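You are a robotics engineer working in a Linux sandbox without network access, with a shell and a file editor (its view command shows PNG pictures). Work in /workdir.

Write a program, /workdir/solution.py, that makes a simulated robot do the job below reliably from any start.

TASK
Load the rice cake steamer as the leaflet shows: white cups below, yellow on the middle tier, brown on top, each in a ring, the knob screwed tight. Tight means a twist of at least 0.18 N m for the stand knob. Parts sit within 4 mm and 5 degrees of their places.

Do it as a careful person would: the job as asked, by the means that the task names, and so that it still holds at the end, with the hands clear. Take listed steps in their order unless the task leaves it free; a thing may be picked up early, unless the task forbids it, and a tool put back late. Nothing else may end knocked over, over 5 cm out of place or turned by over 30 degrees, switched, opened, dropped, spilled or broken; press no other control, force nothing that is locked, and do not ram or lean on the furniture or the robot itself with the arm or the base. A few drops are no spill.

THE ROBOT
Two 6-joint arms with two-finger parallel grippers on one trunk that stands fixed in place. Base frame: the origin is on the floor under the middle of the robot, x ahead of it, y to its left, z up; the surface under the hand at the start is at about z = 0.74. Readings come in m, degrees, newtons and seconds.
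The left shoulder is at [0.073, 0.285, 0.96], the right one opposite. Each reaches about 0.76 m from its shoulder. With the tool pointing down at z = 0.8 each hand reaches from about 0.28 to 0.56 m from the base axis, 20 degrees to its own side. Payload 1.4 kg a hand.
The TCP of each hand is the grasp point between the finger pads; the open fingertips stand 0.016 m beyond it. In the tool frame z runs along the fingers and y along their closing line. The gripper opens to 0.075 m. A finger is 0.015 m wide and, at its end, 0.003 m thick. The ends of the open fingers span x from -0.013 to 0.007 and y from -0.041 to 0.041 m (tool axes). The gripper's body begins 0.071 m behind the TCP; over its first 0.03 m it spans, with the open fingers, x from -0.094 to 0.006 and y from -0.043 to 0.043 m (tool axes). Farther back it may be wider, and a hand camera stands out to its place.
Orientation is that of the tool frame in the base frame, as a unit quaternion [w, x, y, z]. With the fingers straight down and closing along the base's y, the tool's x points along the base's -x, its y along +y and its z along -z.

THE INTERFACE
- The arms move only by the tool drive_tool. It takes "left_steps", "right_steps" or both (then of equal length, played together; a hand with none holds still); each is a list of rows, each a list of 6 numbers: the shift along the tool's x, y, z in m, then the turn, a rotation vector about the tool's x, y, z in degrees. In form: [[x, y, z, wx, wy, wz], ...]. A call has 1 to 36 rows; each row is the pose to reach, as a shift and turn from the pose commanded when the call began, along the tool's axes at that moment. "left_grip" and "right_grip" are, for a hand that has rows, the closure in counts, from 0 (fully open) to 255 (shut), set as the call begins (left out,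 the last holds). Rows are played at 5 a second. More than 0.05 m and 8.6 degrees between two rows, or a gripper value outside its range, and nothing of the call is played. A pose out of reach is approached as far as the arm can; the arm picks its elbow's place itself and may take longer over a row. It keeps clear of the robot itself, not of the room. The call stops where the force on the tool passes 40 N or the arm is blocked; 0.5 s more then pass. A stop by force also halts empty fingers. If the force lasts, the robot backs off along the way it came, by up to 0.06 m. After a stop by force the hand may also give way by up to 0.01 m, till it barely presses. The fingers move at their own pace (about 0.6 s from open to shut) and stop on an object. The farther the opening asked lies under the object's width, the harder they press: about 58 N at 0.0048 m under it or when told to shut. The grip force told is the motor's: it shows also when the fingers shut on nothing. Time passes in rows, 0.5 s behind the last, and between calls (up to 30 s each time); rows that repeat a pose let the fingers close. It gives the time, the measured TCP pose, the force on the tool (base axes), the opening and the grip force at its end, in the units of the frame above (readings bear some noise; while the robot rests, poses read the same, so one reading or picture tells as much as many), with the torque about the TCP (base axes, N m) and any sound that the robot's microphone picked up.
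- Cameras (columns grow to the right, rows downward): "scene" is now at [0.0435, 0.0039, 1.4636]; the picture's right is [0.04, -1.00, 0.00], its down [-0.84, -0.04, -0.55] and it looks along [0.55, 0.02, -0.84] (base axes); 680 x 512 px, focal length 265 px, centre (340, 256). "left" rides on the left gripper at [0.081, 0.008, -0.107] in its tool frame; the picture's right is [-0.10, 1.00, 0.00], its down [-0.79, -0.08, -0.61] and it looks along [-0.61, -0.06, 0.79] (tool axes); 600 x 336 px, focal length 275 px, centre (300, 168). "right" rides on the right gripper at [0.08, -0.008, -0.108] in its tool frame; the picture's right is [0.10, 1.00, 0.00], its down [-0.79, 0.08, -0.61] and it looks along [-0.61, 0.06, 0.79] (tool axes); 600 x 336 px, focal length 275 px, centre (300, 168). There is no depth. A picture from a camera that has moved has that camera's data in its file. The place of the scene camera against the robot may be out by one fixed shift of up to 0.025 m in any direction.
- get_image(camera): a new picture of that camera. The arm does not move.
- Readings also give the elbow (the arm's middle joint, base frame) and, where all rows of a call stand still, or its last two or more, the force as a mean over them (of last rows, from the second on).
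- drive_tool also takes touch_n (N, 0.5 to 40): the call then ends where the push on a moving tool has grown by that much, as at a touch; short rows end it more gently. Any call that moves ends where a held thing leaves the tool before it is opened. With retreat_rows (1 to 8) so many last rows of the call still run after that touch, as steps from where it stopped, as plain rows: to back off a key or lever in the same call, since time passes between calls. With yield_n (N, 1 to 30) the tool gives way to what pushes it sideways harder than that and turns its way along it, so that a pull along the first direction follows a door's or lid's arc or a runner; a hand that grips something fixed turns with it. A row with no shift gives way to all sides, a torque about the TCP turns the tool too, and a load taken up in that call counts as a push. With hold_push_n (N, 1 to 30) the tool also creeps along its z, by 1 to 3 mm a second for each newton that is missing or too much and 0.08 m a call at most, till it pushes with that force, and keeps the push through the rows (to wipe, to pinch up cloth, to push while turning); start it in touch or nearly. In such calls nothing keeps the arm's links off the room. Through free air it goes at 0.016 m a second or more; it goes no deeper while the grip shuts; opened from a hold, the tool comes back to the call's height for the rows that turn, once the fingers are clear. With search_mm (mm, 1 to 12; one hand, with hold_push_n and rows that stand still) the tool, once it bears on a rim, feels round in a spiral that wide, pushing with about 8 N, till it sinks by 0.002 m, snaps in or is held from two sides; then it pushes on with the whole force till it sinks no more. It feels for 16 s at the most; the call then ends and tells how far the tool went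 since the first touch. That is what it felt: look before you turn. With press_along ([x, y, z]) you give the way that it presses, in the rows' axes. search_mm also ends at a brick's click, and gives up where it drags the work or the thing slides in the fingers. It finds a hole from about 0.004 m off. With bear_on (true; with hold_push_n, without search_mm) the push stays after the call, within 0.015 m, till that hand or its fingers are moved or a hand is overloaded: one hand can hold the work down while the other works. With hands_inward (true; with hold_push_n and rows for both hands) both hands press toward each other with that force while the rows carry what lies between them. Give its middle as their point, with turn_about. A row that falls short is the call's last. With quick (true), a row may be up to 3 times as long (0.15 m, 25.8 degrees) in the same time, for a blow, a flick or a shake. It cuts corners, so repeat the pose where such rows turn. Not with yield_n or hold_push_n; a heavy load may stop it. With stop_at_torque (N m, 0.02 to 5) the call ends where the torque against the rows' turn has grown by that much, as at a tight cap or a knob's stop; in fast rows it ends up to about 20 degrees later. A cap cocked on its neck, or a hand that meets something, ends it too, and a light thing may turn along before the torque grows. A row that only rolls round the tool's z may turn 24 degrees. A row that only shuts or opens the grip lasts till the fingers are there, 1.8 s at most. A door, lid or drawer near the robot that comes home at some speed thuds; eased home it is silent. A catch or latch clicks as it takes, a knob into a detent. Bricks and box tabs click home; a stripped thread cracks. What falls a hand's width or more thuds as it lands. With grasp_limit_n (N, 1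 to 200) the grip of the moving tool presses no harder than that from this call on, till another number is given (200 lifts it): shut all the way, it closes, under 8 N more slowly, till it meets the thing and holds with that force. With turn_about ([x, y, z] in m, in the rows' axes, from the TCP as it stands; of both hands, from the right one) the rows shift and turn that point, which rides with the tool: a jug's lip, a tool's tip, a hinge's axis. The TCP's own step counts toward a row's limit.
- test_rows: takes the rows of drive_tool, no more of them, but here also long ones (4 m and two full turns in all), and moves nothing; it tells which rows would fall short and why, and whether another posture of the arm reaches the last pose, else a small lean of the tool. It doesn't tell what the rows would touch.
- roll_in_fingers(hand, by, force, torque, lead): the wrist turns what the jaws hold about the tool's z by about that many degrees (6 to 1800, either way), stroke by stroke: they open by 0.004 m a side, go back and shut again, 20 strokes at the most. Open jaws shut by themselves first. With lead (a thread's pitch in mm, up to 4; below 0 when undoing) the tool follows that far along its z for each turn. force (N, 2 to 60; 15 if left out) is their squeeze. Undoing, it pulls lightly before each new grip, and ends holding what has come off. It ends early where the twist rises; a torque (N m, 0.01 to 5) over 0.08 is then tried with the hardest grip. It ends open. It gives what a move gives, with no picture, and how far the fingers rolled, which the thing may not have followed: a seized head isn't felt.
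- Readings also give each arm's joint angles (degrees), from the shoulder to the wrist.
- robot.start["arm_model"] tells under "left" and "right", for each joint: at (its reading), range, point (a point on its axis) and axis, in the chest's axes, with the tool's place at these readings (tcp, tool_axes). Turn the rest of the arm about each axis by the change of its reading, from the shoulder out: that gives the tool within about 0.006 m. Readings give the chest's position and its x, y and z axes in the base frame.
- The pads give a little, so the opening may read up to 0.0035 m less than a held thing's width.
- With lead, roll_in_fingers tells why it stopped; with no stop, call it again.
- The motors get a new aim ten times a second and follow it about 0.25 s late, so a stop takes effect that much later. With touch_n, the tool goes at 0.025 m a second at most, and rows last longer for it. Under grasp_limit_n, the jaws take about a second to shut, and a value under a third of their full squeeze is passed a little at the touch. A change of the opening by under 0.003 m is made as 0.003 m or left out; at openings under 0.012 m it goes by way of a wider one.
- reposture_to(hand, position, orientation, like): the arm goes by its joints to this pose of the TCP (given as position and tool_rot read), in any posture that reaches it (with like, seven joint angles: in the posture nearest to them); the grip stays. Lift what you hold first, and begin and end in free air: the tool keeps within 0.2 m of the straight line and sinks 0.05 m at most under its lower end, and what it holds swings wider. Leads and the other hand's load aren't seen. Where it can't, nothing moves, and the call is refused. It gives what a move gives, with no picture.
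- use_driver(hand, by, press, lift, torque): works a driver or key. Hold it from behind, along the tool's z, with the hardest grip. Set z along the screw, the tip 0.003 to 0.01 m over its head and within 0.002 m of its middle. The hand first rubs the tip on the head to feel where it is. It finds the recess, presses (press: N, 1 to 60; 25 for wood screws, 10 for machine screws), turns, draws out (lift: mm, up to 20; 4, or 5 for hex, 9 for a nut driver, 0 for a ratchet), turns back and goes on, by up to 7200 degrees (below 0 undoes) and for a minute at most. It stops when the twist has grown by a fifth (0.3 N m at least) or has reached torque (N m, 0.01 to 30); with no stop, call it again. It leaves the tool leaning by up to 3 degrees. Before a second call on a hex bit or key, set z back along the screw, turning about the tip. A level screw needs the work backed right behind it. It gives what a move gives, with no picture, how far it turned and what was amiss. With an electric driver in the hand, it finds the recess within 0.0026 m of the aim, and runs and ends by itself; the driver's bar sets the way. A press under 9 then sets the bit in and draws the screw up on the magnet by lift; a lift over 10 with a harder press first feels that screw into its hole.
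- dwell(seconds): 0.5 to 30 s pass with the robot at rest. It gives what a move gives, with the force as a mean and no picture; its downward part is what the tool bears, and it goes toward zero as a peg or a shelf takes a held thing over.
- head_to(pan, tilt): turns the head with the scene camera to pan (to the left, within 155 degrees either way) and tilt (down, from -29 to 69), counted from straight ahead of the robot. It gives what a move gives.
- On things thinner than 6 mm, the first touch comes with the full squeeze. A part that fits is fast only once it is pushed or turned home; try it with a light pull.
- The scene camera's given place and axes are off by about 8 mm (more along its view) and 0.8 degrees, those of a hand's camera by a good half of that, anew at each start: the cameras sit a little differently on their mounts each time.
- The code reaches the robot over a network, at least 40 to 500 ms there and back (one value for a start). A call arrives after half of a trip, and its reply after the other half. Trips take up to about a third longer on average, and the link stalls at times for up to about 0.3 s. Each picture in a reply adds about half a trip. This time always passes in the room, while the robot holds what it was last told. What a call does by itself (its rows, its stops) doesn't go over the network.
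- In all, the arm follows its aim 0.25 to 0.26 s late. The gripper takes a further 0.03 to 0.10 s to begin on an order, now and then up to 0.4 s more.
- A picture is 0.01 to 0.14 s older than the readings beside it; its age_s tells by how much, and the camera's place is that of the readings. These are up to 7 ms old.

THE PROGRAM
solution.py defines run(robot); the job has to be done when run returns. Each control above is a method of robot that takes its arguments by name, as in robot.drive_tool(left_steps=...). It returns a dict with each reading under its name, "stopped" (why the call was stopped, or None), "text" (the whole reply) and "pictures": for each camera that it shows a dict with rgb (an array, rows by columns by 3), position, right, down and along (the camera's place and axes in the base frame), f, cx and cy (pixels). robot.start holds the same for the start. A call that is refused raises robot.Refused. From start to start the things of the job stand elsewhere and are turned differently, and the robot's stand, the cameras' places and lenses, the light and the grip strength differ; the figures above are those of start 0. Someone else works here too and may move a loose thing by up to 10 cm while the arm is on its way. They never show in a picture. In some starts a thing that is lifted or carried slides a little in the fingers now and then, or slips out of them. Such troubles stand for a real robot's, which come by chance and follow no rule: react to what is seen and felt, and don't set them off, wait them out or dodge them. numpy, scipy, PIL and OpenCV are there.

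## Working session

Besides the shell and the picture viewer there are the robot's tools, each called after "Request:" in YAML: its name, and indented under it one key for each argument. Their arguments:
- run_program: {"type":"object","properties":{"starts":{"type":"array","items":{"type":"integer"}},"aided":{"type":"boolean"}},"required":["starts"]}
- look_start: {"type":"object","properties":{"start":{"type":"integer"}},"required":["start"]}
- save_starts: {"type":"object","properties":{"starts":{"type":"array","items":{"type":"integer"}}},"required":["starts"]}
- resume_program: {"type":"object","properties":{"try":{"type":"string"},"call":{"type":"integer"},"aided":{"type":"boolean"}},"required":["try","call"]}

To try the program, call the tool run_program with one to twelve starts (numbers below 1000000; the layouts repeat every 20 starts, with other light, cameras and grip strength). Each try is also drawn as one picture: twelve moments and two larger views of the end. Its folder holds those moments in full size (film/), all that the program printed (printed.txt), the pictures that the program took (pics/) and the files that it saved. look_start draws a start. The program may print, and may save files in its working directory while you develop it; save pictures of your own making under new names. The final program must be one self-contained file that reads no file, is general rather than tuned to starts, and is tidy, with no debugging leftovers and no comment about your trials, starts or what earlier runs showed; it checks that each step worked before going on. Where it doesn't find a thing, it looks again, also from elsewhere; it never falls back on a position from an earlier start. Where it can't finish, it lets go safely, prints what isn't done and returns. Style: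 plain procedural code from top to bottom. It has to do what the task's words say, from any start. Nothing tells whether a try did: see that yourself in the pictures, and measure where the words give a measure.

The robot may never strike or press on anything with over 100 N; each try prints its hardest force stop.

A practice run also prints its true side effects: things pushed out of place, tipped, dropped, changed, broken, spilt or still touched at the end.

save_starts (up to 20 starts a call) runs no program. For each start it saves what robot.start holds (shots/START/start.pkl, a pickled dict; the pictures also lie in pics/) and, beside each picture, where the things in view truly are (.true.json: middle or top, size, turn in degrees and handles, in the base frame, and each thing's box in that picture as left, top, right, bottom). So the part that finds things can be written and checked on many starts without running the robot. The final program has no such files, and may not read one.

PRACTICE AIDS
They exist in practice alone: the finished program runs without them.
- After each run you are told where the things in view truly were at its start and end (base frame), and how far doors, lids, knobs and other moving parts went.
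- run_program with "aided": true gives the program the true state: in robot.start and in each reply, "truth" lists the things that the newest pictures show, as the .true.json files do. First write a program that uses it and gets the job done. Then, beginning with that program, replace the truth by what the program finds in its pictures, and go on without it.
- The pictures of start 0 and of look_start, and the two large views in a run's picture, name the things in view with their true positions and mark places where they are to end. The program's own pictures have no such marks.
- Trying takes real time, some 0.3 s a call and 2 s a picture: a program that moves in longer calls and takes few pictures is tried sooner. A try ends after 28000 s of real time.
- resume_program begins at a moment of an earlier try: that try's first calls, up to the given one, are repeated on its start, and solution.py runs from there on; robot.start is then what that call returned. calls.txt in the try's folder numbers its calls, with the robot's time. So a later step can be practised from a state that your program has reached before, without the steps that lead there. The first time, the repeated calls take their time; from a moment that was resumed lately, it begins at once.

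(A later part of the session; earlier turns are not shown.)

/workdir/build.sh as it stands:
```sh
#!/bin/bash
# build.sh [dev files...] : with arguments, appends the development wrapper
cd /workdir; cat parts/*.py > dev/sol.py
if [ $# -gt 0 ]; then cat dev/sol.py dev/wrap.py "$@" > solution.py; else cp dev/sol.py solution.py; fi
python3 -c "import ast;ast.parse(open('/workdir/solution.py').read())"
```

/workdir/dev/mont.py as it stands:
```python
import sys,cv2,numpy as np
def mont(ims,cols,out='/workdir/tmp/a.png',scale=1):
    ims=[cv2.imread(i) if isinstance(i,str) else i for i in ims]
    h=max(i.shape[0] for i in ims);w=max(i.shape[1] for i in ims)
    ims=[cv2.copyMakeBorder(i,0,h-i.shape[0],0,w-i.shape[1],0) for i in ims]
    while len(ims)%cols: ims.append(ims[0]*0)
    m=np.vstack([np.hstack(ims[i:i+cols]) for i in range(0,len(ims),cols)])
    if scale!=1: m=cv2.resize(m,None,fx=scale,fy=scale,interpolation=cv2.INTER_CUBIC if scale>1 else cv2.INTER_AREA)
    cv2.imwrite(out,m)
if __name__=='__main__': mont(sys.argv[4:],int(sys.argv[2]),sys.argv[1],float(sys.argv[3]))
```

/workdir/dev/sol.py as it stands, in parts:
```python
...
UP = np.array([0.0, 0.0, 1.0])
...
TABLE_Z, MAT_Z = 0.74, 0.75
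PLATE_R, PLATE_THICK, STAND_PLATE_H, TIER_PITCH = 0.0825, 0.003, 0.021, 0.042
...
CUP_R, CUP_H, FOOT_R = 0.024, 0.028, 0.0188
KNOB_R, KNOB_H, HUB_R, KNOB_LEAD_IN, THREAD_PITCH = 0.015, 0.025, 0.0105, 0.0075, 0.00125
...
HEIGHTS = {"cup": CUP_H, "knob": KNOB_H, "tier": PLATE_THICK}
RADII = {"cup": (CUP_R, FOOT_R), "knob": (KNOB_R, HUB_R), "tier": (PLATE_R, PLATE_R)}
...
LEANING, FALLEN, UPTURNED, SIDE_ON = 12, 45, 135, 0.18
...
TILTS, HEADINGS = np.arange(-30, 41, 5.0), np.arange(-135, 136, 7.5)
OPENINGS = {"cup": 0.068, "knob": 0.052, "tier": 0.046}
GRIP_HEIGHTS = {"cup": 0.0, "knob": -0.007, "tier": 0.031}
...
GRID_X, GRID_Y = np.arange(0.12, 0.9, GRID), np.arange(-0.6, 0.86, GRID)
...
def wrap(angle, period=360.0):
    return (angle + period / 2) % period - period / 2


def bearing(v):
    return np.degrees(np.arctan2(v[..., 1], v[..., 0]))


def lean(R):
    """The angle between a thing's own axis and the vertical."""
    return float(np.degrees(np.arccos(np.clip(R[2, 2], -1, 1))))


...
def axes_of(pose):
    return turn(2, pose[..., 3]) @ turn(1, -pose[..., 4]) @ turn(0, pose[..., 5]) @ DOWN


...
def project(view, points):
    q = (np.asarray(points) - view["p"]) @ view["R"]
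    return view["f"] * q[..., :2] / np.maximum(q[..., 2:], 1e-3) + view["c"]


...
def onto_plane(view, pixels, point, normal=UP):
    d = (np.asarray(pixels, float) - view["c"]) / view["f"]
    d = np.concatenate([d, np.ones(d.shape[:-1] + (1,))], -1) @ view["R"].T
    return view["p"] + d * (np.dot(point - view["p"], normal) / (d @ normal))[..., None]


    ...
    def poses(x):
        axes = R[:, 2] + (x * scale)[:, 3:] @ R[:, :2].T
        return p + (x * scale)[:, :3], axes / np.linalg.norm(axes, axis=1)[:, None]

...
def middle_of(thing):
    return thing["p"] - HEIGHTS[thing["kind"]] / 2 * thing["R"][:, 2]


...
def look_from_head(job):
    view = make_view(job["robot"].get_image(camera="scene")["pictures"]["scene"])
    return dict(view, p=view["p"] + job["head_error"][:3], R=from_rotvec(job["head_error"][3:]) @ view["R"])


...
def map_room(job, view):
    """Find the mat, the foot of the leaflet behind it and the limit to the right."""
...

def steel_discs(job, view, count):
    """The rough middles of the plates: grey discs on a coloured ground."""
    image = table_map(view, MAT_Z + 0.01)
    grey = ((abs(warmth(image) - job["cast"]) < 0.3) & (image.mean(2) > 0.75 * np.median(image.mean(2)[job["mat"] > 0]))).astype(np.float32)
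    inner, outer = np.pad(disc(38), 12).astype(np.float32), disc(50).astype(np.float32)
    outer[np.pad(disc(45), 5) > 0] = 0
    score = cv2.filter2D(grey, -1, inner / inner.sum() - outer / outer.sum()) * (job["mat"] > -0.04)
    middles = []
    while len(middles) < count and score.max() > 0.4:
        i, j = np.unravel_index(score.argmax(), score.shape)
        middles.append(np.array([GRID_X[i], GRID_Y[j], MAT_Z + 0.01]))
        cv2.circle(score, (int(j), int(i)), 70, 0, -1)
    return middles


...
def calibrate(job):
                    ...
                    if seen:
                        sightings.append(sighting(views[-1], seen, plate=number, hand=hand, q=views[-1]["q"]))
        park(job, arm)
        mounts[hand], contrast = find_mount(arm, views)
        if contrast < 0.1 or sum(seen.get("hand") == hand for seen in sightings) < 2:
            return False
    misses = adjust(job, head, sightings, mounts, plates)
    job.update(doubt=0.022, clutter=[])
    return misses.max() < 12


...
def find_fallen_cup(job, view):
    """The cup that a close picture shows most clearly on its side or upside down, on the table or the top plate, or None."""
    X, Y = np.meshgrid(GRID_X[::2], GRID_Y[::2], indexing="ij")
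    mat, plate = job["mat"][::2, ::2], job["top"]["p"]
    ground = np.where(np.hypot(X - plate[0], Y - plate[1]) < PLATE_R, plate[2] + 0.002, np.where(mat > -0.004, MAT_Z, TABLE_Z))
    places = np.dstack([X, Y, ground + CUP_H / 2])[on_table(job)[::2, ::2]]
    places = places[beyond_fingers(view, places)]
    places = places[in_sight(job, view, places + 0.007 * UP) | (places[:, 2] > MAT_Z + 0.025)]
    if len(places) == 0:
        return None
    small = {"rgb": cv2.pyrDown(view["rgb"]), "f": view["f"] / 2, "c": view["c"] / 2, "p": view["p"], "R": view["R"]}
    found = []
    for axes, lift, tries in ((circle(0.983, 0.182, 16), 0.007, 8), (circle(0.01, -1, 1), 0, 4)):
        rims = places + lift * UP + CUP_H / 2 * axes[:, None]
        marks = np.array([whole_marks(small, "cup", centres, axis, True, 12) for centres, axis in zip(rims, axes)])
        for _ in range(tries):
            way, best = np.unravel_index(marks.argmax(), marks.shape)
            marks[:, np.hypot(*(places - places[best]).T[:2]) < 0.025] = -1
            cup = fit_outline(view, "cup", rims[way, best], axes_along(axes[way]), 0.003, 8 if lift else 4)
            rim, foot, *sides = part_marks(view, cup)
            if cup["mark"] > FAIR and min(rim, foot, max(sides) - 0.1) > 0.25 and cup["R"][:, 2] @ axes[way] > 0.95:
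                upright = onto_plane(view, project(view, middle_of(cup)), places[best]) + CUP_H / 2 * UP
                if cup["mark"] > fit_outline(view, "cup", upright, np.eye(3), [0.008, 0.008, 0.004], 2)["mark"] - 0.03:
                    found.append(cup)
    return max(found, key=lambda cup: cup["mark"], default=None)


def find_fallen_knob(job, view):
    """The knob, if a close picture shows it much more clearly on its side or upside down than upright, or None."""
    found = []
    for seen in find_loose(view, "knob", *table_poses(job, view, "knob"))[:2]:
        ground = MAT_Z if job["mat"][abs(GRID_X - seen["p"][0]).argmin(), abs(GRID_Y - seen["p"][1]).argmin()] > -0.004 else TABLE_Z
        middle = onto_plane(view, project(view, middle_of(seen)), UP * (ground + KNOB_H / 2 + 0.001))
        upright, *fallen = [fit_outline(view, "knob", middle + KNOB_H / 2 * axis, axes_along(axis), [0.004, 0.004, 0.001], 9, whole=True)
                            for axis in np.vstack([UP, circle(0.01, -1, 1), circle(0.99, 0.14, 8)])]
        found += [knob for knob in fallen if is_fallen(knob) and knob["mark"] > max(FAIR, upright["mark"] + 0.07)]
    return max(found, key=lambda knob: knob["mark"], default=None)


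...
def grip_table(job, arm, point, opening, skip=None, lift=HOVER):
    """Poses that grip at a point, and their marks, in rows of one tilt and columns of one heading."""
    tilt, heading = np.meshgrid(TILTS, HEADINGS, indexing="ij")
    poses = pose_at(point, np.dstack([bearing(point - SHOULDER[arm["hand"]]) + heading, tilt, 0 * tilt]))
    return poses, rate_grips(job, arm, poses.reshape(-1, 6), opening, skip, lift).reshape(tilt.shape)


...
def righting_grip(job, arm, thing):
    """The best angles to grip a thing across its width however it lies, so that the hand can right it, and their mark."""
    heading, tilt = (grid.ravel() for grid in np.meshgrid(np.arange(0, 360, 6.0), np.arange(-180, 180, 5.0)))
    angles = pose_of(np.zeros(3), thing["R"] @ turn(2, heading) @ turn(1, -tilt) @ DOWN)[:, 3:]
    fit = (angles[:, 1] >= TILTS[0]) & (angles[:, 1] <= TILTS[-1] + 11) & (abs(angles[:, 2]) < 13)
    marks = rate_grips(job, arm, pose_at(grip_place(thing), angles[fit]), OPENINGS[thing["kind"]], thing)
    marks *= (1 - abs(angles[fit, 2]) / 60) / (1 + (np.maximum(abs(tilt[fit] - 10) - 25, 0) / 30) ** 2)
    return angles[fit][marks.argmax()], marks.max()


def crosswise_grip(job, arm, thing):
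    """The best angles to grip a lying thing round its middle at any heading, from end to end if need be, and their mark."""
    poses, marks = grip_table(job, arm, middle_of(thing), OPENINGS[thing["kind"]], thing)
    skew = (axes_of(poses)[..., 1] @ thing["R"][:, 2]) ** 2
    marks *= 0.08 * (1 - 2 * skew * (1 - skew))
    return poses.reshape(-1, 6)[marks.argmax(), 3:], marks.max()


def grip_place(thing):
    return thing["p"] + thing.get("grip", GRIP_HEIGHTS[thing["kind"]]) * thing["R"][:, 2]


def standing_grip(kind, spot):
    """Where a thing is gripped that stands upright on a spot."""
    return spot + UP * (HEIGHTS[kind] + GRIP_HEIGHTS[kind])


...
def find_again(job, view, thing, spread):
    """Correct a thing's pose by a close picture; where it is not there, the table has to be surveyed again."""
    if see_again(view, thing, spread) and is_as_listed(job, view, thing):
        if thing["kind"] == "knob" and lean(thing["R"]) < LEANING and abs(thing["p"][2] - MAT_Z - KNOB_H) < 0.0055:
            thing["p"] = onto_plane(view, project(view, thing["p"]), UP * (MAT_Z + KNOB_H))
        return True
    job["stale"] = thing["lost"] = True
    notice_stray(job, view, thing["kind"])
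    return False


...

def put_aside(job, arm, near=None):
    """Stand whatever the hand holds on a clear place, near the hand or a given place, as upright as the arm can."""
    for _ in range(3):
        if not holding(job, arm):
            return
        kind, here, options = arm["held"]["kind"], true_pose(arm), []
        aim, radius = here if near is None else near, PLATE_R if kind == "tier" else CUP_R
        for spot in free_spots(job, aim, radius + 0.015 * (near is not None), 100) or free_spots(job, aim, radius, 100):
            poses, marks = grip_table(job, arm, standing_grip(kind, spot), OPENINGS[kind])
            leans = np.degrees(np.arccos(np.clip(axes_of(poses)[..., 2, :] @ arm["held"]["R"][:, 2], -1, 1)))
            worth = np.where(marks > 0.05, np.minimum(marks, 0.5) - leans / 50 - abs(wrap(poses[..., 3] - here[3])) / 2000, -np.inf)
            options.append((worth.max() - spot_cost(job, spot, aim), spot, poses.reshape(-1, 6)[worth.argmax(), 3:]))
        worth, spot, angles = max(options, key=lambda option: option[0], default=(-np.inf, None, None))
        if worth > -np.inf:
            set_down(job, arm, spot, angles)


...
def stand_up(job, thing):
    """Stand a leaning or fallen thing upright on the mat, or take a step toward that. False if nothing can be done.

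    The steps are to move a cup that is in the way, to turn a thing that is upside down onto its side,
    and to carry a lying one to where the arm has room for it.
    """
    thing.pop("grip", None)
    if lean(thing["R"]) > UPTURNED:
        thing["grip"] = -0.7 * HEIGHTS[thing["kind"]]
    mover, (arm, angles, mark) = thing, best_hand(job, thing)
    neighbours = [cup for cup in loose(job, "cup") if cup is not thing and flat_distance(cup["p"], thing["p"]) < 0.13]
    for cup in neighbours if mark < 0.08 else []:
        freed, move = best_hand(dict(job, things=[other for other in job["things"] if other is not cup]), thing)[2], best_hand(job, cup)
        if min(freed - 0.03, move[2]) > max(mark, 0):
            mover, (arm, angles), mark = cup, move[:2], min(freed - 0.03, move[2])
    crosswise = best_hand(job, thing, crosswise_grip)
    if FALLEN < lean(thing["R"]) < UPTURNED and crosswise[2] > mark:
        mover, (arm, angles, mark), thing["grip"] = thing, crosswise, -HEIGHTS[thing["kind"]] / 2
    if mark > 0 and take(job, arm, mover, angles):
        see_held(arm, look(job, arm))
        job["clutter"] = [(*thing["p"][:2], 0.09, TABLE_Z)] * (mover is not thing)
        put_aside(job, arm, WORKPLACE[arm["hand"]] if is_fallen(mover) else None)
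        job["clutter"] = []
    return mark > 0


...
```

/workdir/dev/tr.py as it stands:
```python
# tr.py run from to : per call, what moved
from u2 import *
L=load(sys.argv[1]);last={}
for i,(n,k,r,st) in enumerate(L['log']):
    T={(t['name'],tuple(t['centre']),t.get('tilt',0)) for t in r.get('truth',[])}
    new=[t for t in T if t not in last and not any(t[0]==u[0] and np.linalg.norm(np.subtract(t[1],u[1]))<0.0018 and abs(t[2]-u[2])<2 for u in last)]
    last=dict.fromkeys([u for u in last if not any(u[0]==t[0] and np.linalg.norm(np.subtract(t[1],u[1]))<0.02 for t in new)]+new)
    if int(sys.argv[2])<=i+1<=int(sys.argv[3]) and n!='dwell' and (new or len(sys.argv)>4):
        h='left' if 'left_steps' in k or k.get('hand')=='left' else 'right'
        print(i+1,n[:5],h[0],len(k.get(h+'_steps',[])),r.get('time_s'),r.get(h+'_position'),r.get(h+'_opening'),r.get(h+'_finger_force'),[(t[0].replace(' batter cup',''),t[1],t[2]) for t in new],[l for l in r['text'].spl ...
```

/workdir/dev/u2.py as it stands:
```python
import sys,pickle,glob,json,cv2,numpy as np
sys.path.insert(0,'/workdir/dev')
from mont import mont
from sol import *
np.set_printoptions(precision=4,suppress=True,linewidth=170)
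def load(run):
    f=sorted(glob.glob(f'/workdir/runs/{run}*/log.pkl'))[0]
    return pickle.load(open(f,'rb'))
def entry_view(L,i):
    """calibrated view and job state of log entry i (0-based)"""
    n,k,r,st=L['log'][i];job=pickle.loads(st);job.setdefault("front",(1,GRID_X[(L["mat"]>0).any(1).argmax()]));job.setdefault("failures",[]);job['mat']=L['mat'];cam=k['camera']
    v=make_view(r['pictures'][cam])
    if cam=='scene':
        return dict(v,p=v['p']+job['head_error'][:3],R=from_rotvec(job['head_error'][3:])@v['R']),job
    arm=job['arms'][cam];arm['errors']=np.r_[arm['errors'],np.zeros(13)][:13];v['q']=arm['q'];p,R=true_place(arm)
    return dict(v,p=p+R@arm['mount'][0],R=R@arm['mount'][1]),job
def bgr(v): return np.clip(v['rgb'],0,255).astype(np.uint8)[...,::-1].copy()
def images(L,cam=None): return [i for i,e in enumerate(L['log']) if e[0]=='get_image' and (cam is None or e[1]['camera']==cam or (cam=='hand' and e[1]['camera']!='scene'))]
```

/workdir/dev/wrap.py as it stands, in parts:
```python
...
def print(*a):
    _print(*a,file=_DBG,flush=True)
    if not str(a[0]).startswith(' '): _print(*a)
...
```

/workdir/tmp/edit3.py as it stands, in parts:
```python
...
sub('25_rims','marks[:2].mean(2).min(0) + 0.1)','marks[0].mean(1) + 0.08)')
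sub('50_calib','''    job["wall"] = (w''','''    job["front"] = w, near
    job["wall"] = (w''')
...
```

```bash
cd /workdir; for s in 47; do echo == $s; grep -v 'trim True\|sink\|see_top True\|stops so far' runs/041_start$s/debug.txt | cut -c1-170 | awk -F'[][]' '$2>=76 || /^[a-z]/' | head -150; done; cd dev; python3 tr.py 041_start47 76 330 | cut -c1-220
```

```text
== 47
cal True
fetched 55 [([0.259, 0.331, 0.809], 0)]
drop 58 [([0.254, 0.314, 0.762], 0)]
fetched 74 [([0.256, 0.314, 0.807], 0)]
drop 77 [([0.237, 0.311, 0.764], 82)]
  [80] notice fresh [('brown', array([0.257, 0.162]))] missing ['knob'] (2.9s)
  [84] find_fallen_knob 0.51 [0.237 0.311 0.755] dir -141 lean 91 (2.3s)
  [84] survey True n=15 missing [] (6.3s)
  [84] righting_grip left [0.227 0.303 0.755] lean 91 -> [ 37. -29.  -3.] -0.01 (0.0s)
  [84] righting_grip right [0.227 0.303 0.755] lean 91 -> [ 44. -29.  10.] -0.56 (0.0s)
  [84] crosswise_grip left -> [-64.   0.   0.] 0.009 (0.0s)
  [84] crosswise_grip right -> [74. 40.  0.] -0.015 (0.0s)
  [87] see_again  True 0.45 [ 2.2 -2.  -0.4] lean 90.2
  [88] straight True off [-8.8  4.1 10.2] room 16.4 (0.0s)
  [90] see_again  True 0.56 [ 0.2 -0.3  0.5] lean 89.5
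  [93] straight True off [-3.3  0.6  9.6] room 17.1 (0.0s)
  [95] see_again  True 0.48 [ 0.2 -1.   0.2] lean 88.5
  [97] straight False off [-7.3  1.2 10.6] room 17.2 (0.0s)
  [98] take FAILED (1.0s)
  [98] righting_grip left [0.23  0.3   0.756] lean 89 -> [ 41. -16.  -1.] -0.00 (0.0s)
  [98] righting_grip right [0.23  0.3   0.756] lean 89 -> [-147.   51.   11.] -0.56 (0.0s)
  [98] crosswise_grip left -> [70.  0.  0.] 0.005 (0.0s)
  [98] crosswise_grip right -> [74. 40.  0.] -0.010 (0.0s)
  [103] see_again  True 0.43 [-0.5  7.1  5.9] lean 85.8
  [104] straight True off [-4.6 -1.9  5.1] room 17.3 (0.0s)
  [106] see_again  True 0.46 [-0.1 -0.3  0.1] lean 85.4
  [114] see_again held True 0.58 [ 1.5 -0.2  0.8] lean 85.1
  [119] set_down [0.336 0.288 0.75 ] [ 73. -30.  -0.] lean 61
  [121] notice fresh [(None, array([0.316, 0.271]))] missing [] (2.8s)
  [121] survey True n=15 missing [] (2.9s)
  [121] plan_move left knob [0.316 0.271 0.775] take [-7.  5.] leave [-22.   5.] ring post (0.1s)
  [124] see_again  False 0.22 [-2.2 -1.  -0.6] lean 0.7
  [124] find_fallen_knob 0.45 [0.317 0.271 0.764] dir -146 lean 85 (2.5s)
  [124] take FAILED (3.2s)
  [127] notice fresh [('brown', array([0.257, 0.163]))] missing [] (2.8s)
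  [127] survey True n=15 missing [] (2.9s)
  [127] righting_grip left [0.307 0.264 0.765] lean 85 -> [35. 10. -2.] 0.13 (0.0s)
  [127] righting_grip right [0.307 0.264 0.765] lean 85 -> [26. 34. 13.] 0.06 (0.0s)
  [127] crosswise_grip left -> [31.  0.  0.] 0.066 (0.0s)
  [127] crosswise_grip right -> [36. 40.  0.] 0.019 (0.0s)
  [130] see_again  True 0.46 [ 0.5  0.4 -0.4] lean 84.5
  [133] see_again  True 0.41 [ 1.8  0.2 -2.2] lean 82.0
  [143] trim False n=10 from [-5.5 -0.4] z 0.0 to [-5.4  0.4]
  [145] straight True off [-7.  1.  5.] room 29.6 (0.0s)
  [147] see_again  True 0.38 [-0.1  0.9 -0.2] lean 81.8
  [157] trim False n=10 from [-6.3  0.6] z 0.0 to [-5.8 -1.6]
  [159] straight True off [-9.3  0.3  5.1] room 28.9 (0.0s)
  [161] see_again  True 0.39 [ 0.2 -0.5 -0. ] lean 81.8
  [176] see_again held True 0.55 [ 0.3 -0.4 -0.3] lean 82.9
  [181] set_down [0.336 0.288 0.75 ] [ 35. -30.  -0.] lean 42
  [181] plan_move left knob [0.328 0.285 0.775] take [-33.   5.] leave [-22.   5.] ring post (0.1s)
  [184] see_again  True 0.47 [ 5.7  4.4 -0.5] lean 5.8
  [187] see_again  True 0.44 [ 0.6  0.2 -1.1] lean 5.2
fetched 194 [([0.333, 0.287, 0.807], 0)]
drop 197 [([0.297, 0.312, 0.762], 180)]
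  [200] notice fresh [('brown', array([0.256, 0.162]))] missing ['knob'] (3.0s)
  [204] notice fresh [(None, array([0.296, 0.312]))] missing [] (1.1s)
  [204] survey True n=15 missing [] (4.3s)
  [204] plan_move left knob [0.296 0.312 0.774] take [-35.   5.] leave [-22.   5.] ring post (0.1s)
  [207] see_again  False 0.34 [ 2.3  2.2 -1.2] lean 11.2
  [207] find_fallen_knob 0.66 [0.297 0.313 0.763] dir -24 lean 177 (2.6s)
  [207] take FAILED (3.4s)
  [211] notice fresh [('brown', array([0.256, 0.162]))] missing [] (2.9s)
  [211] survey True n=15 missing [] (3.0s)
  [211] righting_grip left [0.297 0.313 0.751] lean 177 -> [ -1. -27.  -1.] 0.04 (0.1s)
  [211] righting_grip right [0.297 0.313 0.751] lean 177 -> [56. 46. -4.] 0.01 (0.0s)
  [211] crosswise_grip left -> [3. 0. 0.] 0.066 (0.0s)
  [211] crosswise_grip right -> [ 69. -30.  -0.] -0.716 (0.0s)
  [214] see_again  True 0.65 [-0.1 -2.2  0.1] lean 175.1
  [217] see_again  True 0.60 [0.3 1.2 0.7] lean 173.1
  [223] see_again held True 0.60 [ 0.8 -0.3 -0.1] lean 172.1
  [228] set_down [0.36  0.024 0.75 ] [-5. 40.  0.] lean 105
  [230] notice fresh [('brown', array([0.256, 0.162]))] missing ['knob'] (2.9s)
  [233] find_fallen_knob 0.50 [0.355 0.039 0.766] dir -1 lean 92 (2.4s)
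  [233] survey True n=15 missing [] (7.1s)
  [233] righting_grip left [0.368 0.038 0.765] lean 92 -> [-1.  3.  1.] 0.18 (0.0s)
  [233] righting_grip right [0.368 0.038 0.765] lean 92 -> [-1.  3.  1.] 0.18 (0.0s)
  [233] crosswise_grip left -> [-4.  5.  0.] 0.076 (0.1s)
  [233] crosswise_grip right -> [86.  5.  0.] 0.076 (0.0s)
  [236] see_again  True 0.48 [ 0.5 -0.5  0.7] lean 92.6
  [239] see_again  True 0.53 [ 4.2 -1.2 -3.2] lean 83.4
  [249] see_again held True 0.69 [-0.1  0.   0.2] lean 84.5
  [254] set_down [0.36  0.024 0.75 ] [-5. 40.  0.] lean 49
  [254] plan_move left knob [0.355 0.027 0.775] take [-43.   5.] leave [-22.   5.] ring post (0.1s)
  [257] see_again  True 0.38 [15.9  3.1  1.4] lean 10.2
  [257] find_fallen_knob 0.58 [0.372 0.027 0.763] dir -4 lean 80 (2.3s)
  [257] find_fallen_knob 0.58 [0.372 0.027 0.763] dir -4 lean 80 (2.5s)
  [257] take FAILED (5.8s)
  [261] notice fresh [('brown', array([0.255, 0.162]))] missing [] (3.0s)
  [261] survey True n=15 missing [] (3.3s)
  [261] righting_grip left [0.384 0.026 0.765] lean 80 -> [ -5. -15.  -2.] 0.31 (0.0s)
  [261] righting_grip right [0.384 0.026 0.765] lean 80 -> [ -5. -10.  -2.] 0.27 (0.0s)
  [261] crosswise_grip left -> [-94.   0.   0.] 0.061 (0.1s)
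  [261] crosswise_grip right -> [-6.  0.  0.] 0.065 (0.1s)
  [264] see_again  True 0.49 [-0.8  1.2 -0.2] lean 83.3
  [267] see_again  True 0.47 [ 0.9  0.3 -0.5] lean 83.5
  [278] see_again held True 0.53 [-0.1 -0.  -0.4] lean 83.5
  [283] set_down [0.36  0.216 0.75 ] [-16.  40.   0.] lean 29
  [283] plan_move left knob [0.351 0.217 0.775] take [-16.  15.] leave [-20.  15.] ring post (0.1s)
  [286] see_again  True 0.50 [ 0.6  1.9 -7.7] lean 1.0
  [287] straight True off [-6.1  2.5  7.1] room 36.4 (0.0s)
  [289] see_again  True 0.45 [-0.6 -0.6  1.7] lean 1.3
  [291] trim False n=2 from [-4.3  2.8] z 0.0 to [ 51.  -11.2]
  [294] straight True off [-4.9  0.9  5.3] room 36.3 (0.0s)
  [296] see_again  True 0.48 [ 0.1 -0.5 -0. ] lean 0.9
  [297] trim False n=1 from [-3.8  0.8] z 0.0 to [ 46.6 -12.8]
  [300] straight True off [-4.9  2.4  5.3] room 36.5 (0.0s)
  [302] see_again  True 0.49 [ 0.4  1.2 -0.2] lean 0.9
  [303] trim False n=1 from [-3.9  0.8] z 0.0 to [ 47.2 -14.5]
  [305] take FAILED (6.6s)
  [305] plan_move left knob [0.352 0.219 0.769] take [ -8. -10.] leave [ 92. -10.] ring post (0.1s)
  [309] see_again  True 0.58 [-5.4  1.   0.7] lean 0.9
  [312] see_again  True 0.55 [ 0.4 -0.6  0.9] lean 1.5
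fetched 319 [([0.347, 0.22, 0.807], 0)]
  [324] set_down [0.336 0.216 0.75 ] [ -9. -10.  -0.] lean 1
76 drive l 4 144.4 [0.2554, 0.3175, 0.8202] 0.0405 0.0 [('stand knob', (0.237, 0.311, 0.764), 82)] []
110 drive l 2 208.5 [0.2351, 0.3081, 0.7679] 0.0337 40.2 [('stand knob', (0.238, 0.31, 0.765), 84)] []
112 drive l 8 211.9 [0.2381, 0.3081, 0.8131] 0.0337 30.6 [('stand knob', (0.241, 0.311, 0.81), 84)] []
115 drive l 11 217.0 [0.3251, 0.2821, 0.8166] 0.0337 31.0 [('stand knob', (0.328, 0.283, 0.811), 61)] []
116 drive l 7 219.1 [0.3248, 0.2809, 0.781] 0.0337 31.3 [('stand knob', (0.328, 0.282, 0.775), 61)] []
117 drive l 7 221.2 [0.3185, 0.2798, 0.7726] 0.0337 30.6 [('stand knob', (0.321, 0.28, 0.767), 59)] []
118 drive l 4 222.7 [0.3187, 0.28, 0.7731] 0.0517 0.1 [('stand knob', (0.316, 0.27, 0.764), 82)] []
174 drive l 8 332.2 [0.3101, 0.2622, 0.8127] 0.0286 30.8 [('stand knob', (0.317, 0.27, 0.808), 83)] []
177 drive l 14 337.9 [0.3301, 0.2835, 0.8189] 0.0286 30.7 [('stand knob', (0.333, 0.284, 0.81), 38)] []
178 drive l 7 340.0 [0.3253, 0.279, 0.7862] 0.0286 31.2 [('stand knob', (0.329, 0.282, 0.778), 38)] []
179 drive l 7 342.1 [0.3192, 0.2785, 0.778] 0.0286 30.6 [('stand knob', (0.322, 0.281, 0.769), 36)] []
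180 drive l 4 343.6 [0.3194, 0.2782, 0.7783] 0.0524 0.0 [('stand knob', (0.333, 0.289, 0.762), 0)] []
189 drive l 2 363.7 [0.3263, 0.2884, 0.7687] 0.0292 39.9 [('stand knob', (0.332, 0.287, 0.763), 0)] []
191 drive l 8 367.1 [0.3274, 0.289, 0.8124] 0.0292 31.2 [('stand knob', (0.333, 0.287, 0.806), 0)] []
195 drive l 13 373.1 [0.3272, 0.293, 0.8284] 0.0292 31.2 [('stand knob', (0.335, 0.287, 0.824), 45)] []
196 drive l 4 374.8 [0.3286, 0.2933, 0.8299] 0.0405 0.0 [('stand knob', (0.297, 0.312, 0.762), 180)] []
219 drive l 2 426.7 [0.2896, 0.3096, 0.7706] 0.0286 37.5 [('stand knob', (0.297, 0.31, 0.763), 180)] []
221 drive l 8 430.2 [0.2913, 0.3098, 0.8136] 0.0286 30.8 [('stand knob', (0.298, 0.31, 0.805), 180)] []
224 drive l 22 437.7 [0.3569, 0.0174, 0.8017] 0.0286 30.6 [('stand knob', (0.371, 0.022, 0.8), 113)] []
225 drive l 6 439.6 [0.3575, 0.019, 0.7733] 0.0286 31.0 [('stand knob', (0.371, 0.022, 0.772), 113)] []
226 drive l 7 441.7 [0.3558, 0.0195, 0.7691] 0.0286 30.8 [('stand knob', (0.37, 0.024, 0.769), 113)] []
227 drive l 4 443.2 [0.3569, 0.0247, 0.769] 0.0524 0.1 [('stand knob', (0.359, 0.038, 0.764), 82)] []
231 drive l 26 460.8 [0.3727, 0.0148, 0.8636] 0.0751 0.1 [('steamer stand', (0.488, 0.141, 0.829), 0)] []
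245 drive l 2 484.8 [0.3563, 0.0316, 0.7703] 0.0286 38.6 [('stand knob', (0.36, 0.037, 0.764), 84)] []
247 drive l 8 488.7 [0.3588, 0.0332, 0.8145] 0.0286 31.1 [('stand knob', (0.36, 0.037, 0.807), 84)] []
250 drive l 14 494.4 [0.3562, 0.0189, 0.8137] 0.0286 30.8 [('stand knob', (0.363, 0.024, 0.809), 36)] []
251 drive l 7 496.5 [0.3547, 0.0191, 0.7773] 0.0286 31.3 [('stand knob', (0.362, 0.025, 0.773), 36)] []
252 drive l 7 498.6 [0.3528, 0.0218, 0.7701] 0.0286 31.5 [('stand knob', (0.36, 0.028, 0.766), 37)] []
253 drive l 4 500.1 [0.3524, 0.0226, 0.7683] 0.0517 0.0 [('stand knob', (0.372, 0.027, 0.764), 82)] []
276 drive l 8 554.1 [0.3736, 0.0249, 0.8186] 0.0286 30.2 [('stand knob', (0.373, 0.027, 0.807), 82)] []
279 drive l 21 561.7 [0.3532, 0.2142, 0.8188] 0.0286 30.7 [('stand knob', (0.359, 0.215, 0.81), 18)] []
280 drive l 7 563.8 [0.351, 0.2147, 0.781] 0.0286 30.2 [('stand knob', (0.358, 0.215, 0.773), 18)] []
281 drive l 7 565.9 [0.3463, 0.2147, 0.7738] 0.0286 30.7 [('stand knob', (0.353, 0.217, 0.765), 19)] []
282 drive l 4 567.5 [0.3466, 0.2147, 0.7741] 0.0524 0.0 [('stand knob', (0.346, 0.22, 0.762), 0)] []
316 drive l 8 630.0 [0.3387, 0.219, 0.8119] 0.0286 30.9 [('stand knob', (0.347, 0.22, 0.807), 0)] []
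320 drive l 6 636.6 [0.3287, 0.2119, 0.812] 0.0286 30.6 [('stand knob', (0.337, 0.214, 0.807), 1)] []
321 drive l 7 638.7 [0.3281, 0.2155, 0.771] 0.0286 30.9 [('stand knob', (0.337, 0.216, 0.767), 1)] []
322 drive l 7 640.8 [0.3248, 0.2156, 0.7664] 0.0286 30.6 [('stand knob', (0.334, 0.217, 0.763), 1)] []
```

```bash
cd /workdir; for s in 51; do echo == $s; grep -v 'trim True\|sink\|see_top True\|stops so far\|notice fresh\|survey True' runs/041_start$s/debug.txt | cut -c1-130 | awk -F'[][]' '$2>=76 && $2<=200 || /^[a-z]/' | head -70; done; cd dev; python3 tr.py 041_start51 76 490 | cut -c1-160 | head -20; cd ..;  echo == 33;  grep  'set_down\|FAILED\|^[a-z]\|find_fallen' runs/041_start33/debug.txt | cut -c1-130 | head -70
```

```text
== 51
cal True
fetched 55 [([0.257, 0.205, 0.807], 0)]
drop 58 [([0.249, 0.216, 0.762], 0)]
fetched 75 [([0.251, 0.216, 0.809], 0)]
drop 78 [([0.238, 0.214, 0.764], 82)]
  [85] find_fallen_knob 0.57 [0.236 0.215 0.763] dir 178 lean 79 (2.2s)
  [85] righting_grip left [0.224 0.216 0.765] lean 79 -> [ -2. -16.  -2.] 0.08 (0.0s)
  [85] righting_grip right [0.224 0.216 0.765] lean 79 -> [180.  20. -10.] -0.11 (0.0s)
  [85] crosswise_grip left -> [-93.   0.   0.] 0.060 (0.0s)
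  [85] crosswise_grip right -> [86. 20.  0.] 0.041 (0.0s)
  [88] see_again  True 0.54 [-0.6 -1.   0.7] lean 82.3
  [91] see_again  True 0.50 [-0.8  0.7  0.4] lean 83.3
  [101] see_again held True 0.58 [-0.4 -0.4  0.5] lean 84.7
  [106] set_down [0.288 0.192 0.75 ] [  5. -30.  -0.] lean 70
  [112] find_fallen_knob 0.61 [0.266 0.193 0.764] dir -177 lean 82 (2.3s)
  [112] righting_grip left [0.254 0.192 0.765] lean 82 -> [  3. -13.  -3.] 0.08 (0.0s)
  [112] righting_grip right [0.254 0.192 0.765] lean 82 -> [-178.    3.   -9.] 0.01 (0.0s)
  [112] crosswise_grip left -> [-87.   0.   0.] 0.067 (0.0s)
  [112] crosswise_grip right -> [90. 15.  0.] 0.051 (0.0s)
  [115] see_again  True 0.52 [0.  0.3 1.1] lean 82.7
  [118] see_again  True 0.48 [-0.6 -0.8 -0. ] lean 83.3
  [130] see_again held True 0.58 [ 0.6 -0.3 -0. ] lean 85.8
  [135] set_down [0.288 0.192 0.75 ] [  5. -30.  -0.] lean 69
  [140] find_fallen_knob 0.57 [0.266 0.194 0.763] dir 180 lean 81 (2.5s)
  [140] righting_grip left [0.254 0.194 0.765] lean 81 -> [-0. -9. -0.] 0.10 (0.0s)
  [140] righting_grip right [0.254 0.194 0.765] lean 81 -> [180.   9.  -6.] 0.07 (0.0s)
  [140] crosswise_grip left -> [-87.   0.   0.] 0.064 (0.0s)
  [140] crosswise_grip right -> [82. 15.  0.] 0.048 (0.0s)
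  [143] see_again  True 0.51 [-1.1  0.5  0.3] lean 82.6
  [146] see_again  True 0.48 [-0.4 -0.4  0.2] lean 82.9
  [152] see_again held True 0.55 [-0.6 -0.4  0.4] lean 84.8
  [157] set_down [0.288 0.192 0.75 ] [  5. -30.  -0.] lean 63
  [163] find_fallen_knob 0.46 [0.264 0.193 0.763] dir -176 lean 78 (2.5s)
  [163] righting_grip left [0.252 0.192 0.765] lean 78 -> [  4. -12.  -2.] 0.09 (0.0s)
  [163] righting_grip right [0.252 0.192 0.765] lean 78 -> [-177.    7.  -10.] 0.03 (0.0s)
  [163] crosswise_grip left -> [-88.   0.   0.] 0.058 (0.0s)
  [163] crosswise_grip right -> [90. 15.  0.] 0.043 (0.0s)
  [166] see_again  True 0.51 [-1.   0.   0.9] lean 82.0
  [169] see_again  True 0.49 [-0.5 -0.7  0.1] lean 82.6
  [176] see_again held True 0.58 [ 0.3 -0.4  0.1] lean 84.9
  [181] set_down [0.288 0.192 0.75 ] [  5. -30.  -0.] lean 67
  [187] find_fallen_knob 0.65 [0.265 0.205 0.764] dir -177 lean 82 (2.6s)
  [187] righting_grip left [0.252 0.204 0.765] lean 82 -> [  3. -13.  -3.] 0.08 (0.0s)
  [187] righting_grip right [0.252 0.204 0.765] lean 82 -> [-177.    8.   -9.] 0.02 (0.0s)
  [187] crosswise_grip left -> [-85.   0.   0.] 0.067 (0.0s)
  [187] crosswise_grip right -> [90. 20.  0.] 0.046 (0.0s)
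  [190] see_again  True 0.49 [-0.3  0.5  0.4] lean 82.7
  [193] see_again  True 0.50 [-1.3 -0.7  1.3] lean 83.0
  [200] see_again held True 0.60 [-0.1 -0.2 -0.3] lean 86.2
no knob 484
76 drive l 12 146.7 [0.2518, 0.2219, 0.8255] 0.0288 26.7 [('stand knob', (0.251, 0.216, 0.82), 38)] []
77 drive l 4 148.4 [0.2518, 0.2214, 0.8256] 0.04 0.1 [('stand knob', (0.238, 0.214, 0.764), 82)] []
99 drive l 8 195.1 [0.2253, 0.2151, 0.8155] 0.0285 25.8 [('stand knob', (0.237, 0.214, 0.81), 82)] []
102 drive l 8 199.9 [0.2686, 0.1906, 0.8127] 0.0285 25.8 [('stand knob', (0.279, 0.19, 0.804), 69)] []
103 drive l 7 202.0 [0.2671, 0.1899, 0.7792] 0.0285 26.1 [('stand knob', (0.277, 0.191, 0.77), 68)] []
104 drive l 7 204.1 [0.2628, 0.1916, 0.7743] 0.0285 26.4 [('stand knob', (0.273, 0.192, 0.765), 67)] []
105 drive l 4 205.7 [0.2627, 0.1915, 0.7743] 0.0515 0.0 [('stand knob', (0.268, 0.192, 0.764), 82)] []
126 drive l 2 247.5 [0.2588, 0.1949, 0.77] 0.0285 37.0 [('stand knob', (0.268, 0.193, 0.764), 84)] []
128 drive l 8 250.9 [0.2586, 0.1952, 0.8155] 0.0285 25.4 [('stand knob', (0.268, 0.194, 0.81), 84)] []
131 drive l 8 255.7 [0.2732, 0.1911, 0.8151] 0.0285 25.9 [('stand knob', (0.28, 0.19, 0.805), 68)] []
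132 drive l 7 257.8 [0.2684, 0.1914, 0.7806] 0.0285 25.9 [('stand knob', (0.277, 0.191, 0.771), 67)] []
133 drive l 7 259.9 [0.2638, 0.1931, 0.7751] 0.0285 26.1 [('stand knob', (0.272, 0.193, 0.765), 66)] []
134 drive l 4 261.5 [0.2634, 0.1934, 0.7746] 0.0515 0.1 [('stand knob', (0.267, 0.194, 0.764), 82)] []
150 drive l 8 295.6 [0.2558, 0.1951, 0.8126] 0.0285 26.2 [('stand knob', (0.267, 0.194, 0.809), 83)] []
153 drive l 9 300.6 [0.2704, 0.1904, 0.8143] 0.0285 26.1 [('stand knob', (0.28, 0.19, 0.805), 62)] []
154 drive l 7 302.8 [0.269, 0.1908, 0.7808] 0.0285 26.1 [('stand knob', (0.278, 0.19, 0.772), 62)] []
155 drive l 7 304.9 [0.2634, 0.1918, 0.7747] 0.0285 26.7 [('stand knob', (0.273, 0.192, 0.766), 60)] []
156 drive l 4 306.4 [0.2633, 0.1916, 0.7747] 0.0515 0.0 [('stand knob', (0.265, 0.192, 0.764), 82)] []
174 drive l 8 346.0 [0.2558, 0.1918, 0.8125] 0.0285 26.3 [('stand knob', (0.267, 0.191, 0.808), 83)] []
177 drive l 9 350.8 [0.2707, 0.1902, 0.8141] 0.0285 26.5 [('stand knob', (0.28, 0.19, 0.805), 66)] []
== 33
cal True
fetched 55 [([0.287, 0.262, 0.808], 0)]
drop 58 [([0.282, 0.273, 0.762], 0)]
  [65] take FAILED (3.2s)
fetched 82 [([0.344, 0.238, 0.806], 1)]
drop 85 [([0.342, 0.176, 0.762], 180)]
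  [91] find_fallen_knob 0.57 [0.341 0.175 0.763] dir -43 lean 175 (1.3s)
  [110] set_down [0.312 0.288 0.75 ] [-40. -30.  -0.] lean 131
  [116] find_fallen_knob 0.55 [0.288 0.301 0.764] dir -19 lean 178 (1.2s)
  [133] set_down [0.288 0.024 0.75 ] [-58.  40.   0.] lean 106
  [140] find_fallen_knob 0.43 [0.282 0.022 0.765] dir -59 lean 89 (2.7s)
  [160] set_down [0.288 0.024 0.75 ] [-58.  40.   0.] lean 30
fetched 176 [([0.285, 0.032, 0.808], 0)]
drop 179 [([0.331, 0.053, 0.762], 180)]
  [186] find_fallen_knob 0.57 [0.328 0.054 0.764] dir -65 lean 178 (2.2s)
  [207] set_down [ 0.432 -0.072  0.75 ] [ 99. -25.  -0.] lean 143
  [214] find_fallen_knob 0.54 [ 0.431 -0.092  0.763] dir -77 lean 174 (2.5s)
  [232] set_down [ 0.432 -0.072  0.75 ] [-6. 40.  0.] lean 120
  [237] find_fallen_knob 0.58 [ 0.459 -0.071  0.763] dir -4 lean 177 (2.4s)
  [255] set_down [ 0.432 -0.072  0.75 ] [-6. 40.  0.] lean 133
  [260] find_fallen_knob 0.62 [ 0.458 -0.074  0.764] dir -7 lean 177 (2.4s)
  [277] set_down [ 0.432 -0.072  0.75 ] [-6. 40.  0.] lean 133
  [283] find_fallen_knob 0.55 [ 0.457 -0.08   0.764] dir -68 lean 174 (2.5s)
  [302] set_down [ 0.432 -0.072  0.75 ] [-6. 40.  0.] lean 121
  [307] find_fallen_knob 0.55 [ 0.451 -0.077  0.763] dir -17 lean 174 (2.2s)
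  [324] set_down [ 0.432 -0.072  0.75 ] [-6. 40.  0.] lean 130
  [329] find_fallen_knob 0.59 [ 0.458 -0.077  0.764] dir -9 lean 177 (2.0s)
  [346] set_down [ 0.432 -0.072  0.75 ] [-6. 40.  0.] lean 133
  [352] find_fallen_knob 0.57 [ 0.452 -0.077  0.764] dir -75 lean 174 (2.1s)
  [370] set_down [ 0.432 -0.072  0.75 ] [-6. 40.  0.] lean 121
  [375] find_fallen_knob 0.58 [ 0.461 -0.078  0.763] dir -11 lean 176 (2.2s)
  [392] set_down [ 0.432 -0.072  0.75 ] [-6. 40.  0.] lean 123
  [397] find_fallen_knob 0.62 [ 0.448 -0.078  0.763] dir -26 lean 176 (2.3s)
  [415] set_down [ 0.432 -0.072  0.75 ] [-6. 40.  0.] lean 123
  [421] find_fallen_knob 0.57 [ 0.451 -0.08   0.763] dir -85 lean 174 (2.1s)
  [442] set_down [ 0.432 -0.072  0.75 ] [-6. 40.  0.] lean 120
  [447] find_fallen_knob 0.55 [ 0.456 -0.075  0.763] dir -15 lean 177 (2.5s)
  [464] set_down [ 0.432 -0.072  0.75 ] [-6. 40.  0.] lean 132
  [469] find_fallen_knob 0.61 [ 0.459 -0.071  0.764] dir -1 lean 177 (2.3s)
  [486] set_down [ 0.432 -0.072  0.75 ] [-6. 40.  0.] lean 134
  [492] find_fallen_knob 0.55 [ 0.451 -0.077  0.764] dir -80 lean 173 (2.5s)
ost':post_tip(job)})
```

```bash
cd /workdir/dev; cat > t87.py <<'EOF'
# mat map against the truth, before and after the head's correction
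from u2 import *
import os
for d in sorted(glob.glob('/workdir/runs/038*')+glob.glob('/workdir/runs/041*')):
    L=load(os.path.basename(d));B=None
    for n,k,r,st in L['log'][:60]:
        B=B or next((t for t in r.get('truth',[]) if 'board' in t['name']),None)
    B=B or next((t for t in L['start'].get('truth',[]) if 'board' in t['name']),None)
    i=images(L,'scene');v0,_=entry_view(L,i[0]);v1,job=entry_view(L,i[1]);out=[]
    if B is None: print(d,'no board');continue
    for v in (v0,v1):
        j={};map_room(j,v);w,near=j['front']
        c=np.array(B['centre']);sz=sorted(B['size'])[1:]
        row=j['mat'][:,abs(GRID_Y-c[1]).argmin()];col=j['mat'][abs(GRID_X-c[0]).argmin()]
        x=GRID_X[row>0];y=GRID_Y[col>0]
        out.append((1000*np.array([x[0]-(c[0]-sz[0]/2),x[-1]-(c[0]+sz[0]/2),y[0]-(c[1]-sz[1]/2),y[-1]-(c[1]+sz[1]/2)])).round())
    print(os.path.basename(d),B['size'],*out)
EOF
python3 t87.py
```

```text
/workdir/runs/038_start106 no board
/workdir/runs/038_start115 no board
/workdir/runs/038_start117 no board
/workdir/runs/038_start60 no board
/workdir/runs/038_start70 no board
/workdir/runs/038_start74 no board
/workdir/runs/038_start78 no board
/workdir/runs/038_start81 no board
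/workdir/runs/038_start82 no board
/workdir/runs/038_start83 no board
/workdir/runs/038_start87 no board
/workdir/runs/038_start90 no board
/workdir/runs/041_start22 no board
/workdir/runs/041_start33 no board
/workdir/runs/041_start47 no board
/workdir/runs/041_start51 no board
/workdir/runs/041_start60 no board
```

```bash
cd /workdir/dev; grep -h -A12 board ../shots/0/pics/*scene*.true.json | tr -d ' \n' | cut -c1-400; echo; cat > t87.py <<'EOF'
from u2 import *
import os
for d in sorted(glob.glob('/workdir/runs/038*')+glob.glob('/workdir/runs/041*')):
    L=load(os.path.basename(d))
    c=np.array(next(t for t in L['start']['truth'] if 'stand' in t['name'] and 'knob' not in t['name'])['centre'])
    i=images(L,'scene');v0,_=entry_view(L,i[0]);v1,job=entry_view(L,i[1]);out=[]
    for v in (v0,v1):
        j={};map_room(j,v);w,near=j['front']
        row=j['mat'][:,abs(GRID_Y-c[1]).argmin()];col=j['mat'][abs(GRID_X-c[0]).argmin()]
        x=GRID_X[row>0];y=GRID_Y[col>0]
        out.append((1000*np.array([x[0]-c[0],x[-1]-c[0],x[-1]-x[0],y[0]-c[1],y[-1]-c[1],y[-1]-y[0]])).round())
    print(os.path.basename(d),*out,job['head_error'].round(3))
EOF
python3 t87.py
```

```text
038_start106 [-250.   90.  340. -411.  461.  872.] [-248.   92.  340. -411.  465.  876.] [0. 0. 0. 0. 0. 0.]
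038_start115 [-179.  173.  352. -465.  419.  884.] [-187.  145.  332. -423.  425.  848.] [ 0.01   0.016 -0.023  0.285  0.808  0.561]
038_start117 [-187.  153.  340. -405.  457.  862.] [-187.  143.  330. -423.  423.  846.] [ 0.008 -0.022 -0.007 -0.257  0.423  0.263]
038_start60 [-177.  155.  332. -436.  412.  848.] [-189.  143.  332. -426.  422.  848.] [-0.012  0.006 -0.003 -0.023 -0.039  0.365]
038_start70 [-202.  138.  340. -434.  434.  868.] [-188.  144.  332. -424.  422.  846.] [ 0.02   0.001 -0.019  0.022  0.012 -0.173]
038_start74 [-182.  146.  328. -380.  464.  844.] [-190.  140.  330. -404.  442.  846.] [-0.012 -0.013  0.006 -0.535 -0.142 -0.269]
038_start78 [-191.  141.  332. -391.  463.  854.] [-189.  143.  332. -391.  465.  856.] [0. 0. 0. 0. 0. 0.]
038_start81 [-236.   88.  324. -422.  412.  834.] [-214.  118.  332. -412.  436.  848.] [ 0.004  0.01   0.001  0.292 -1.2   -0.071]
038_start82 [-193.  133.  326. -449.  407.  856.] [-179.  145.  324. -425.  425.  850.] [ 0.01   0.01  -0.007  0.591 -0.353  0.125]
038_start83 [-173.  167.  340. -443.  415.  858.] [-187.  145.  332. -423.  421.  844.] [-0.004  0.001 -0.005  1.113  0.676 -0.804]
038_start87 [-170.  168.  338. -442.  424.  866.] [-186.  144.  330. -424.  424.  848.] [-0.015  0.009 -0.014  0.012 -0.219  0.38 ]
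038_start90 [-170.  172.  342. -414.  456.  870.] [-188.  144.  332. -422.  424.  846.] [-0.004 -0.01  -0.012 -0.416  0.683  0.07 ]
041_start22 [-183.  143.  326. -449.  411.  860.] [-179.  145.  324. -425.  423.  848.] [ 0.007  0.013 -0.013  0.107 -0.1    0.616]
041_start33 [-191.  139.  330. -411.  439.  850.] [-189.  143.  332. -425.  423.  848.] [ 0.001 -0.012 -0.002 -0.062 -0.134 -0.271]
041_start47 [-158.  176.  334. -428.  434.  862.] [-186.  142.  328. -422.  424.  846.] [-0.023  0.008 -0.01  -0.34   0.115 -0.276]
041_start51 [-210.  122.  332. -418.  448.  866.] [-192.  132.  324. -404.  444.  848.] [ 0.018  0.004 -0.018  0.067 -0.146  0.32 ]
041_start60 [-177.  155.  332. -436.  412.  848.] [-189.  143.  332. -426.  422.  848.] [-0.012  0.006 -0.003  0.002 -0.011  0.343]
```

```bash
cd /workdir; cat > /tmp/e.py <<'EOF'
import sys
sys.path.insert(0,'/workdir/dev'); from ed import *
sub('50_calib','''    return misses.max() < 12
''','''    return misses.max() < 12 and map_room(job, look_from_head(job))
''')
sub('50_calib','''def steel_discs(''','''def ground_under(job, point):
    """The height of the mat or the table at a point."""
    return MAT_Z if job["mat"][abs(GRID_X - point[0]).argmin(), abs(GRID_Y - point[1]).argmin()] > 0 else TABLE_Z


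def steel_discs(''')
sub('55_find','''        ground = MAT_Z if job["mat"][abs(GRID_X - seen["p"][0]).argmin(), abs(GRID_Y - seen["p"][1]).argmin()] > -0.004 else TABLE_Z
        middle = onto_plane(view, project(view, middle_of(seen)), UP * (ground + KNOB_H / 2 + 0.001))
''','''        middle = onto_plane(view, project(view, middle_of(seen)), UP * (ground_under(job, seen["p"]) + KNOB_H / 2 + 0.001))
''')
sub('55_find','np.where(mat > -0.004, MAT_Z, TABLE_Z)','np.where(mat > 0, MAT_Z, TABLE_Z)')
sub('70_cups','''lean(thing["R"]) < LEANING and abs(thing["p"][2] - MAT_Z - KNOB_H) < 0.0055:
            thing["p"] = onto_plane(view, project(view, thing["p"]), UP * (MAT_Z + KNOB_H))''','''lean(thing["R"]) < LEANING:
            thing["p"] = onto_plane(view, project(view, thing["p"]), UP * (ground_under(job, thing["p"]) + KNOB_H))''')
cut('60_plan','def grip_place(thing):','def standing_grip','''def is_lying(thing):
    return FALLEN < lean(thing["R"]) < UPTURNED


def grip_place(thing):
    """Where a thing is gripped: on its axis, but a lying knob just over it, so that the fingertips clear the mat."""
    over = 0.004 if thing["kind"] == "knob" and is_lying(thing) else 0
    return thing["p"] + thing.get("grip", GRIP_HEIGHTS[thing["kind"]]) * thing["R"][:, 2] + over * UP


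''')
sub('60_plan','''    marks *= (1 - abs(angles[fit, 2]) / 60) / (1 + (np.maximum(abs(tilt[fit] - 10) - 25, 0) / 30) ** 2)
''','''    left_over = np.maximum(abs(tilt[fit] - 7) - 30 - 90 * (lean(thing["R"]) > UPTURNED), 0)
    marks *= (1 - abs(angles[fit, 2]) / 60) / (1 + (left_over / 20) ** 2)
''')
sub('60_plan','''grip_table(job, arm, middle_of(thing), OPENINGS[thing["kind"]], thing)''','''grip_table(job, arm, grip_place(dict(thing, grip=-HEIGHTS[thing["kind"]] / 2)), OPENINGS[thing["kind"]], thing)''')
sub('70_cups','''if FALLEN < lean(thing["R"]) < UPTURNED and crosswise''','''if is_lying(thing) and crosswise''')
sub('70_cups','''def put_aside(job, arm, near=None):''','''def lean_left(arm, poses, marks):
    """For a table of poses to let go in, the held thing's lean once it is at rest.

    Where it stays fallen, the lean counts for more the less the hand can tilt there to right it.
    """
    axes = axes_of(poses) @ arm["held"]["R"][:, 2]
    rest = np.interp(np.degrees(np.arccos(np.clip(axes[..., 2], -1, 1))), [0, 25, FALLEN, 100, 125], [0, 25, 80, 80, 180])
    along = abs(wrap(bearing(axes)[..., None] - poses[0, :, 3], 180)) < 4
    return rest + (rest > 25) * 5 * (len(TILTS) - (along * (marks > 0.2).sum(0)).max(-1))


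def put_aside(job, arm, near=None):''')
sub('70_cups','''            leans = np.degrees(np.arccos(np.clip(axes_of(poses)[..., 2, :] @ arm["held"]["R"][:, 2], -1, 1)))
            worth = np.where(marks > 0.05, np.minimum(marks, 0.5) - leans / 50 - abs(wrap(poses[..., 3] - here[3])) / 2000, -np.inf)
''','''            worth = np.minimum(marks, 0.5) - lean_left(arm, poses, marks) / 50 - abs(wrap(poses[..., 3] - here[3])) / 2000
            worth[marks < 0.05] = -np.inf
''')
sub('70_cups','''radius = here if near is None else near, PLATE_R if kind == "tier" else CUP_R''','''radius = here if near is None else near, max(RADII[kind][0], CUP_R)''')
EOF
python3 /tmp/e.py; ./build.sh; grep -n "grip_place" parts/*.py | cut -c1-170
```

```text
parts/60_plan.py:52:    marks = rate_grips(job, arm, pose_at(grip_place(thing), angles[fit]), OPENINGS[thing["kind"]], thing)
parts/60_plan.py:60:    poses, marks = grip_table(job, arm, grip_place(dict(thing, grip=-HEIGHTS[thing["kind"]] / 2)), OPENINGS[thing["kind"]], thing)
parts/60_plan.py:70:def grip_place(thing):
parts/60_plan.py:110:    takes = {(hand, i): best_grips(job, arms[hand], grip_place(thing), kind, thing) for hand in HANDS for i, thing in enumerate(things)}
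parts/70_cups.py:60:        arm["held"]["p"][1] -= grip_place(arm["held"])[1]
parts/70_cups.py:108:    if not travel(job, arm, raised(pose_at(grip_place(thing), angles), HOVER), opening=opening):
parts/70_cups.py:115:        pose = pose_at(grip_place(thing), angles)
parts/70_cups.py:122:        place = grip_place(thing)
parts/70_cups.py:132:    pose = pose_at(grip_place(thing), angles)
parts/75_tiers.py:18:            takes, take_marks = grip_table(job, arm, grip_place(tier), OPENINGS["tier"], tier)
```

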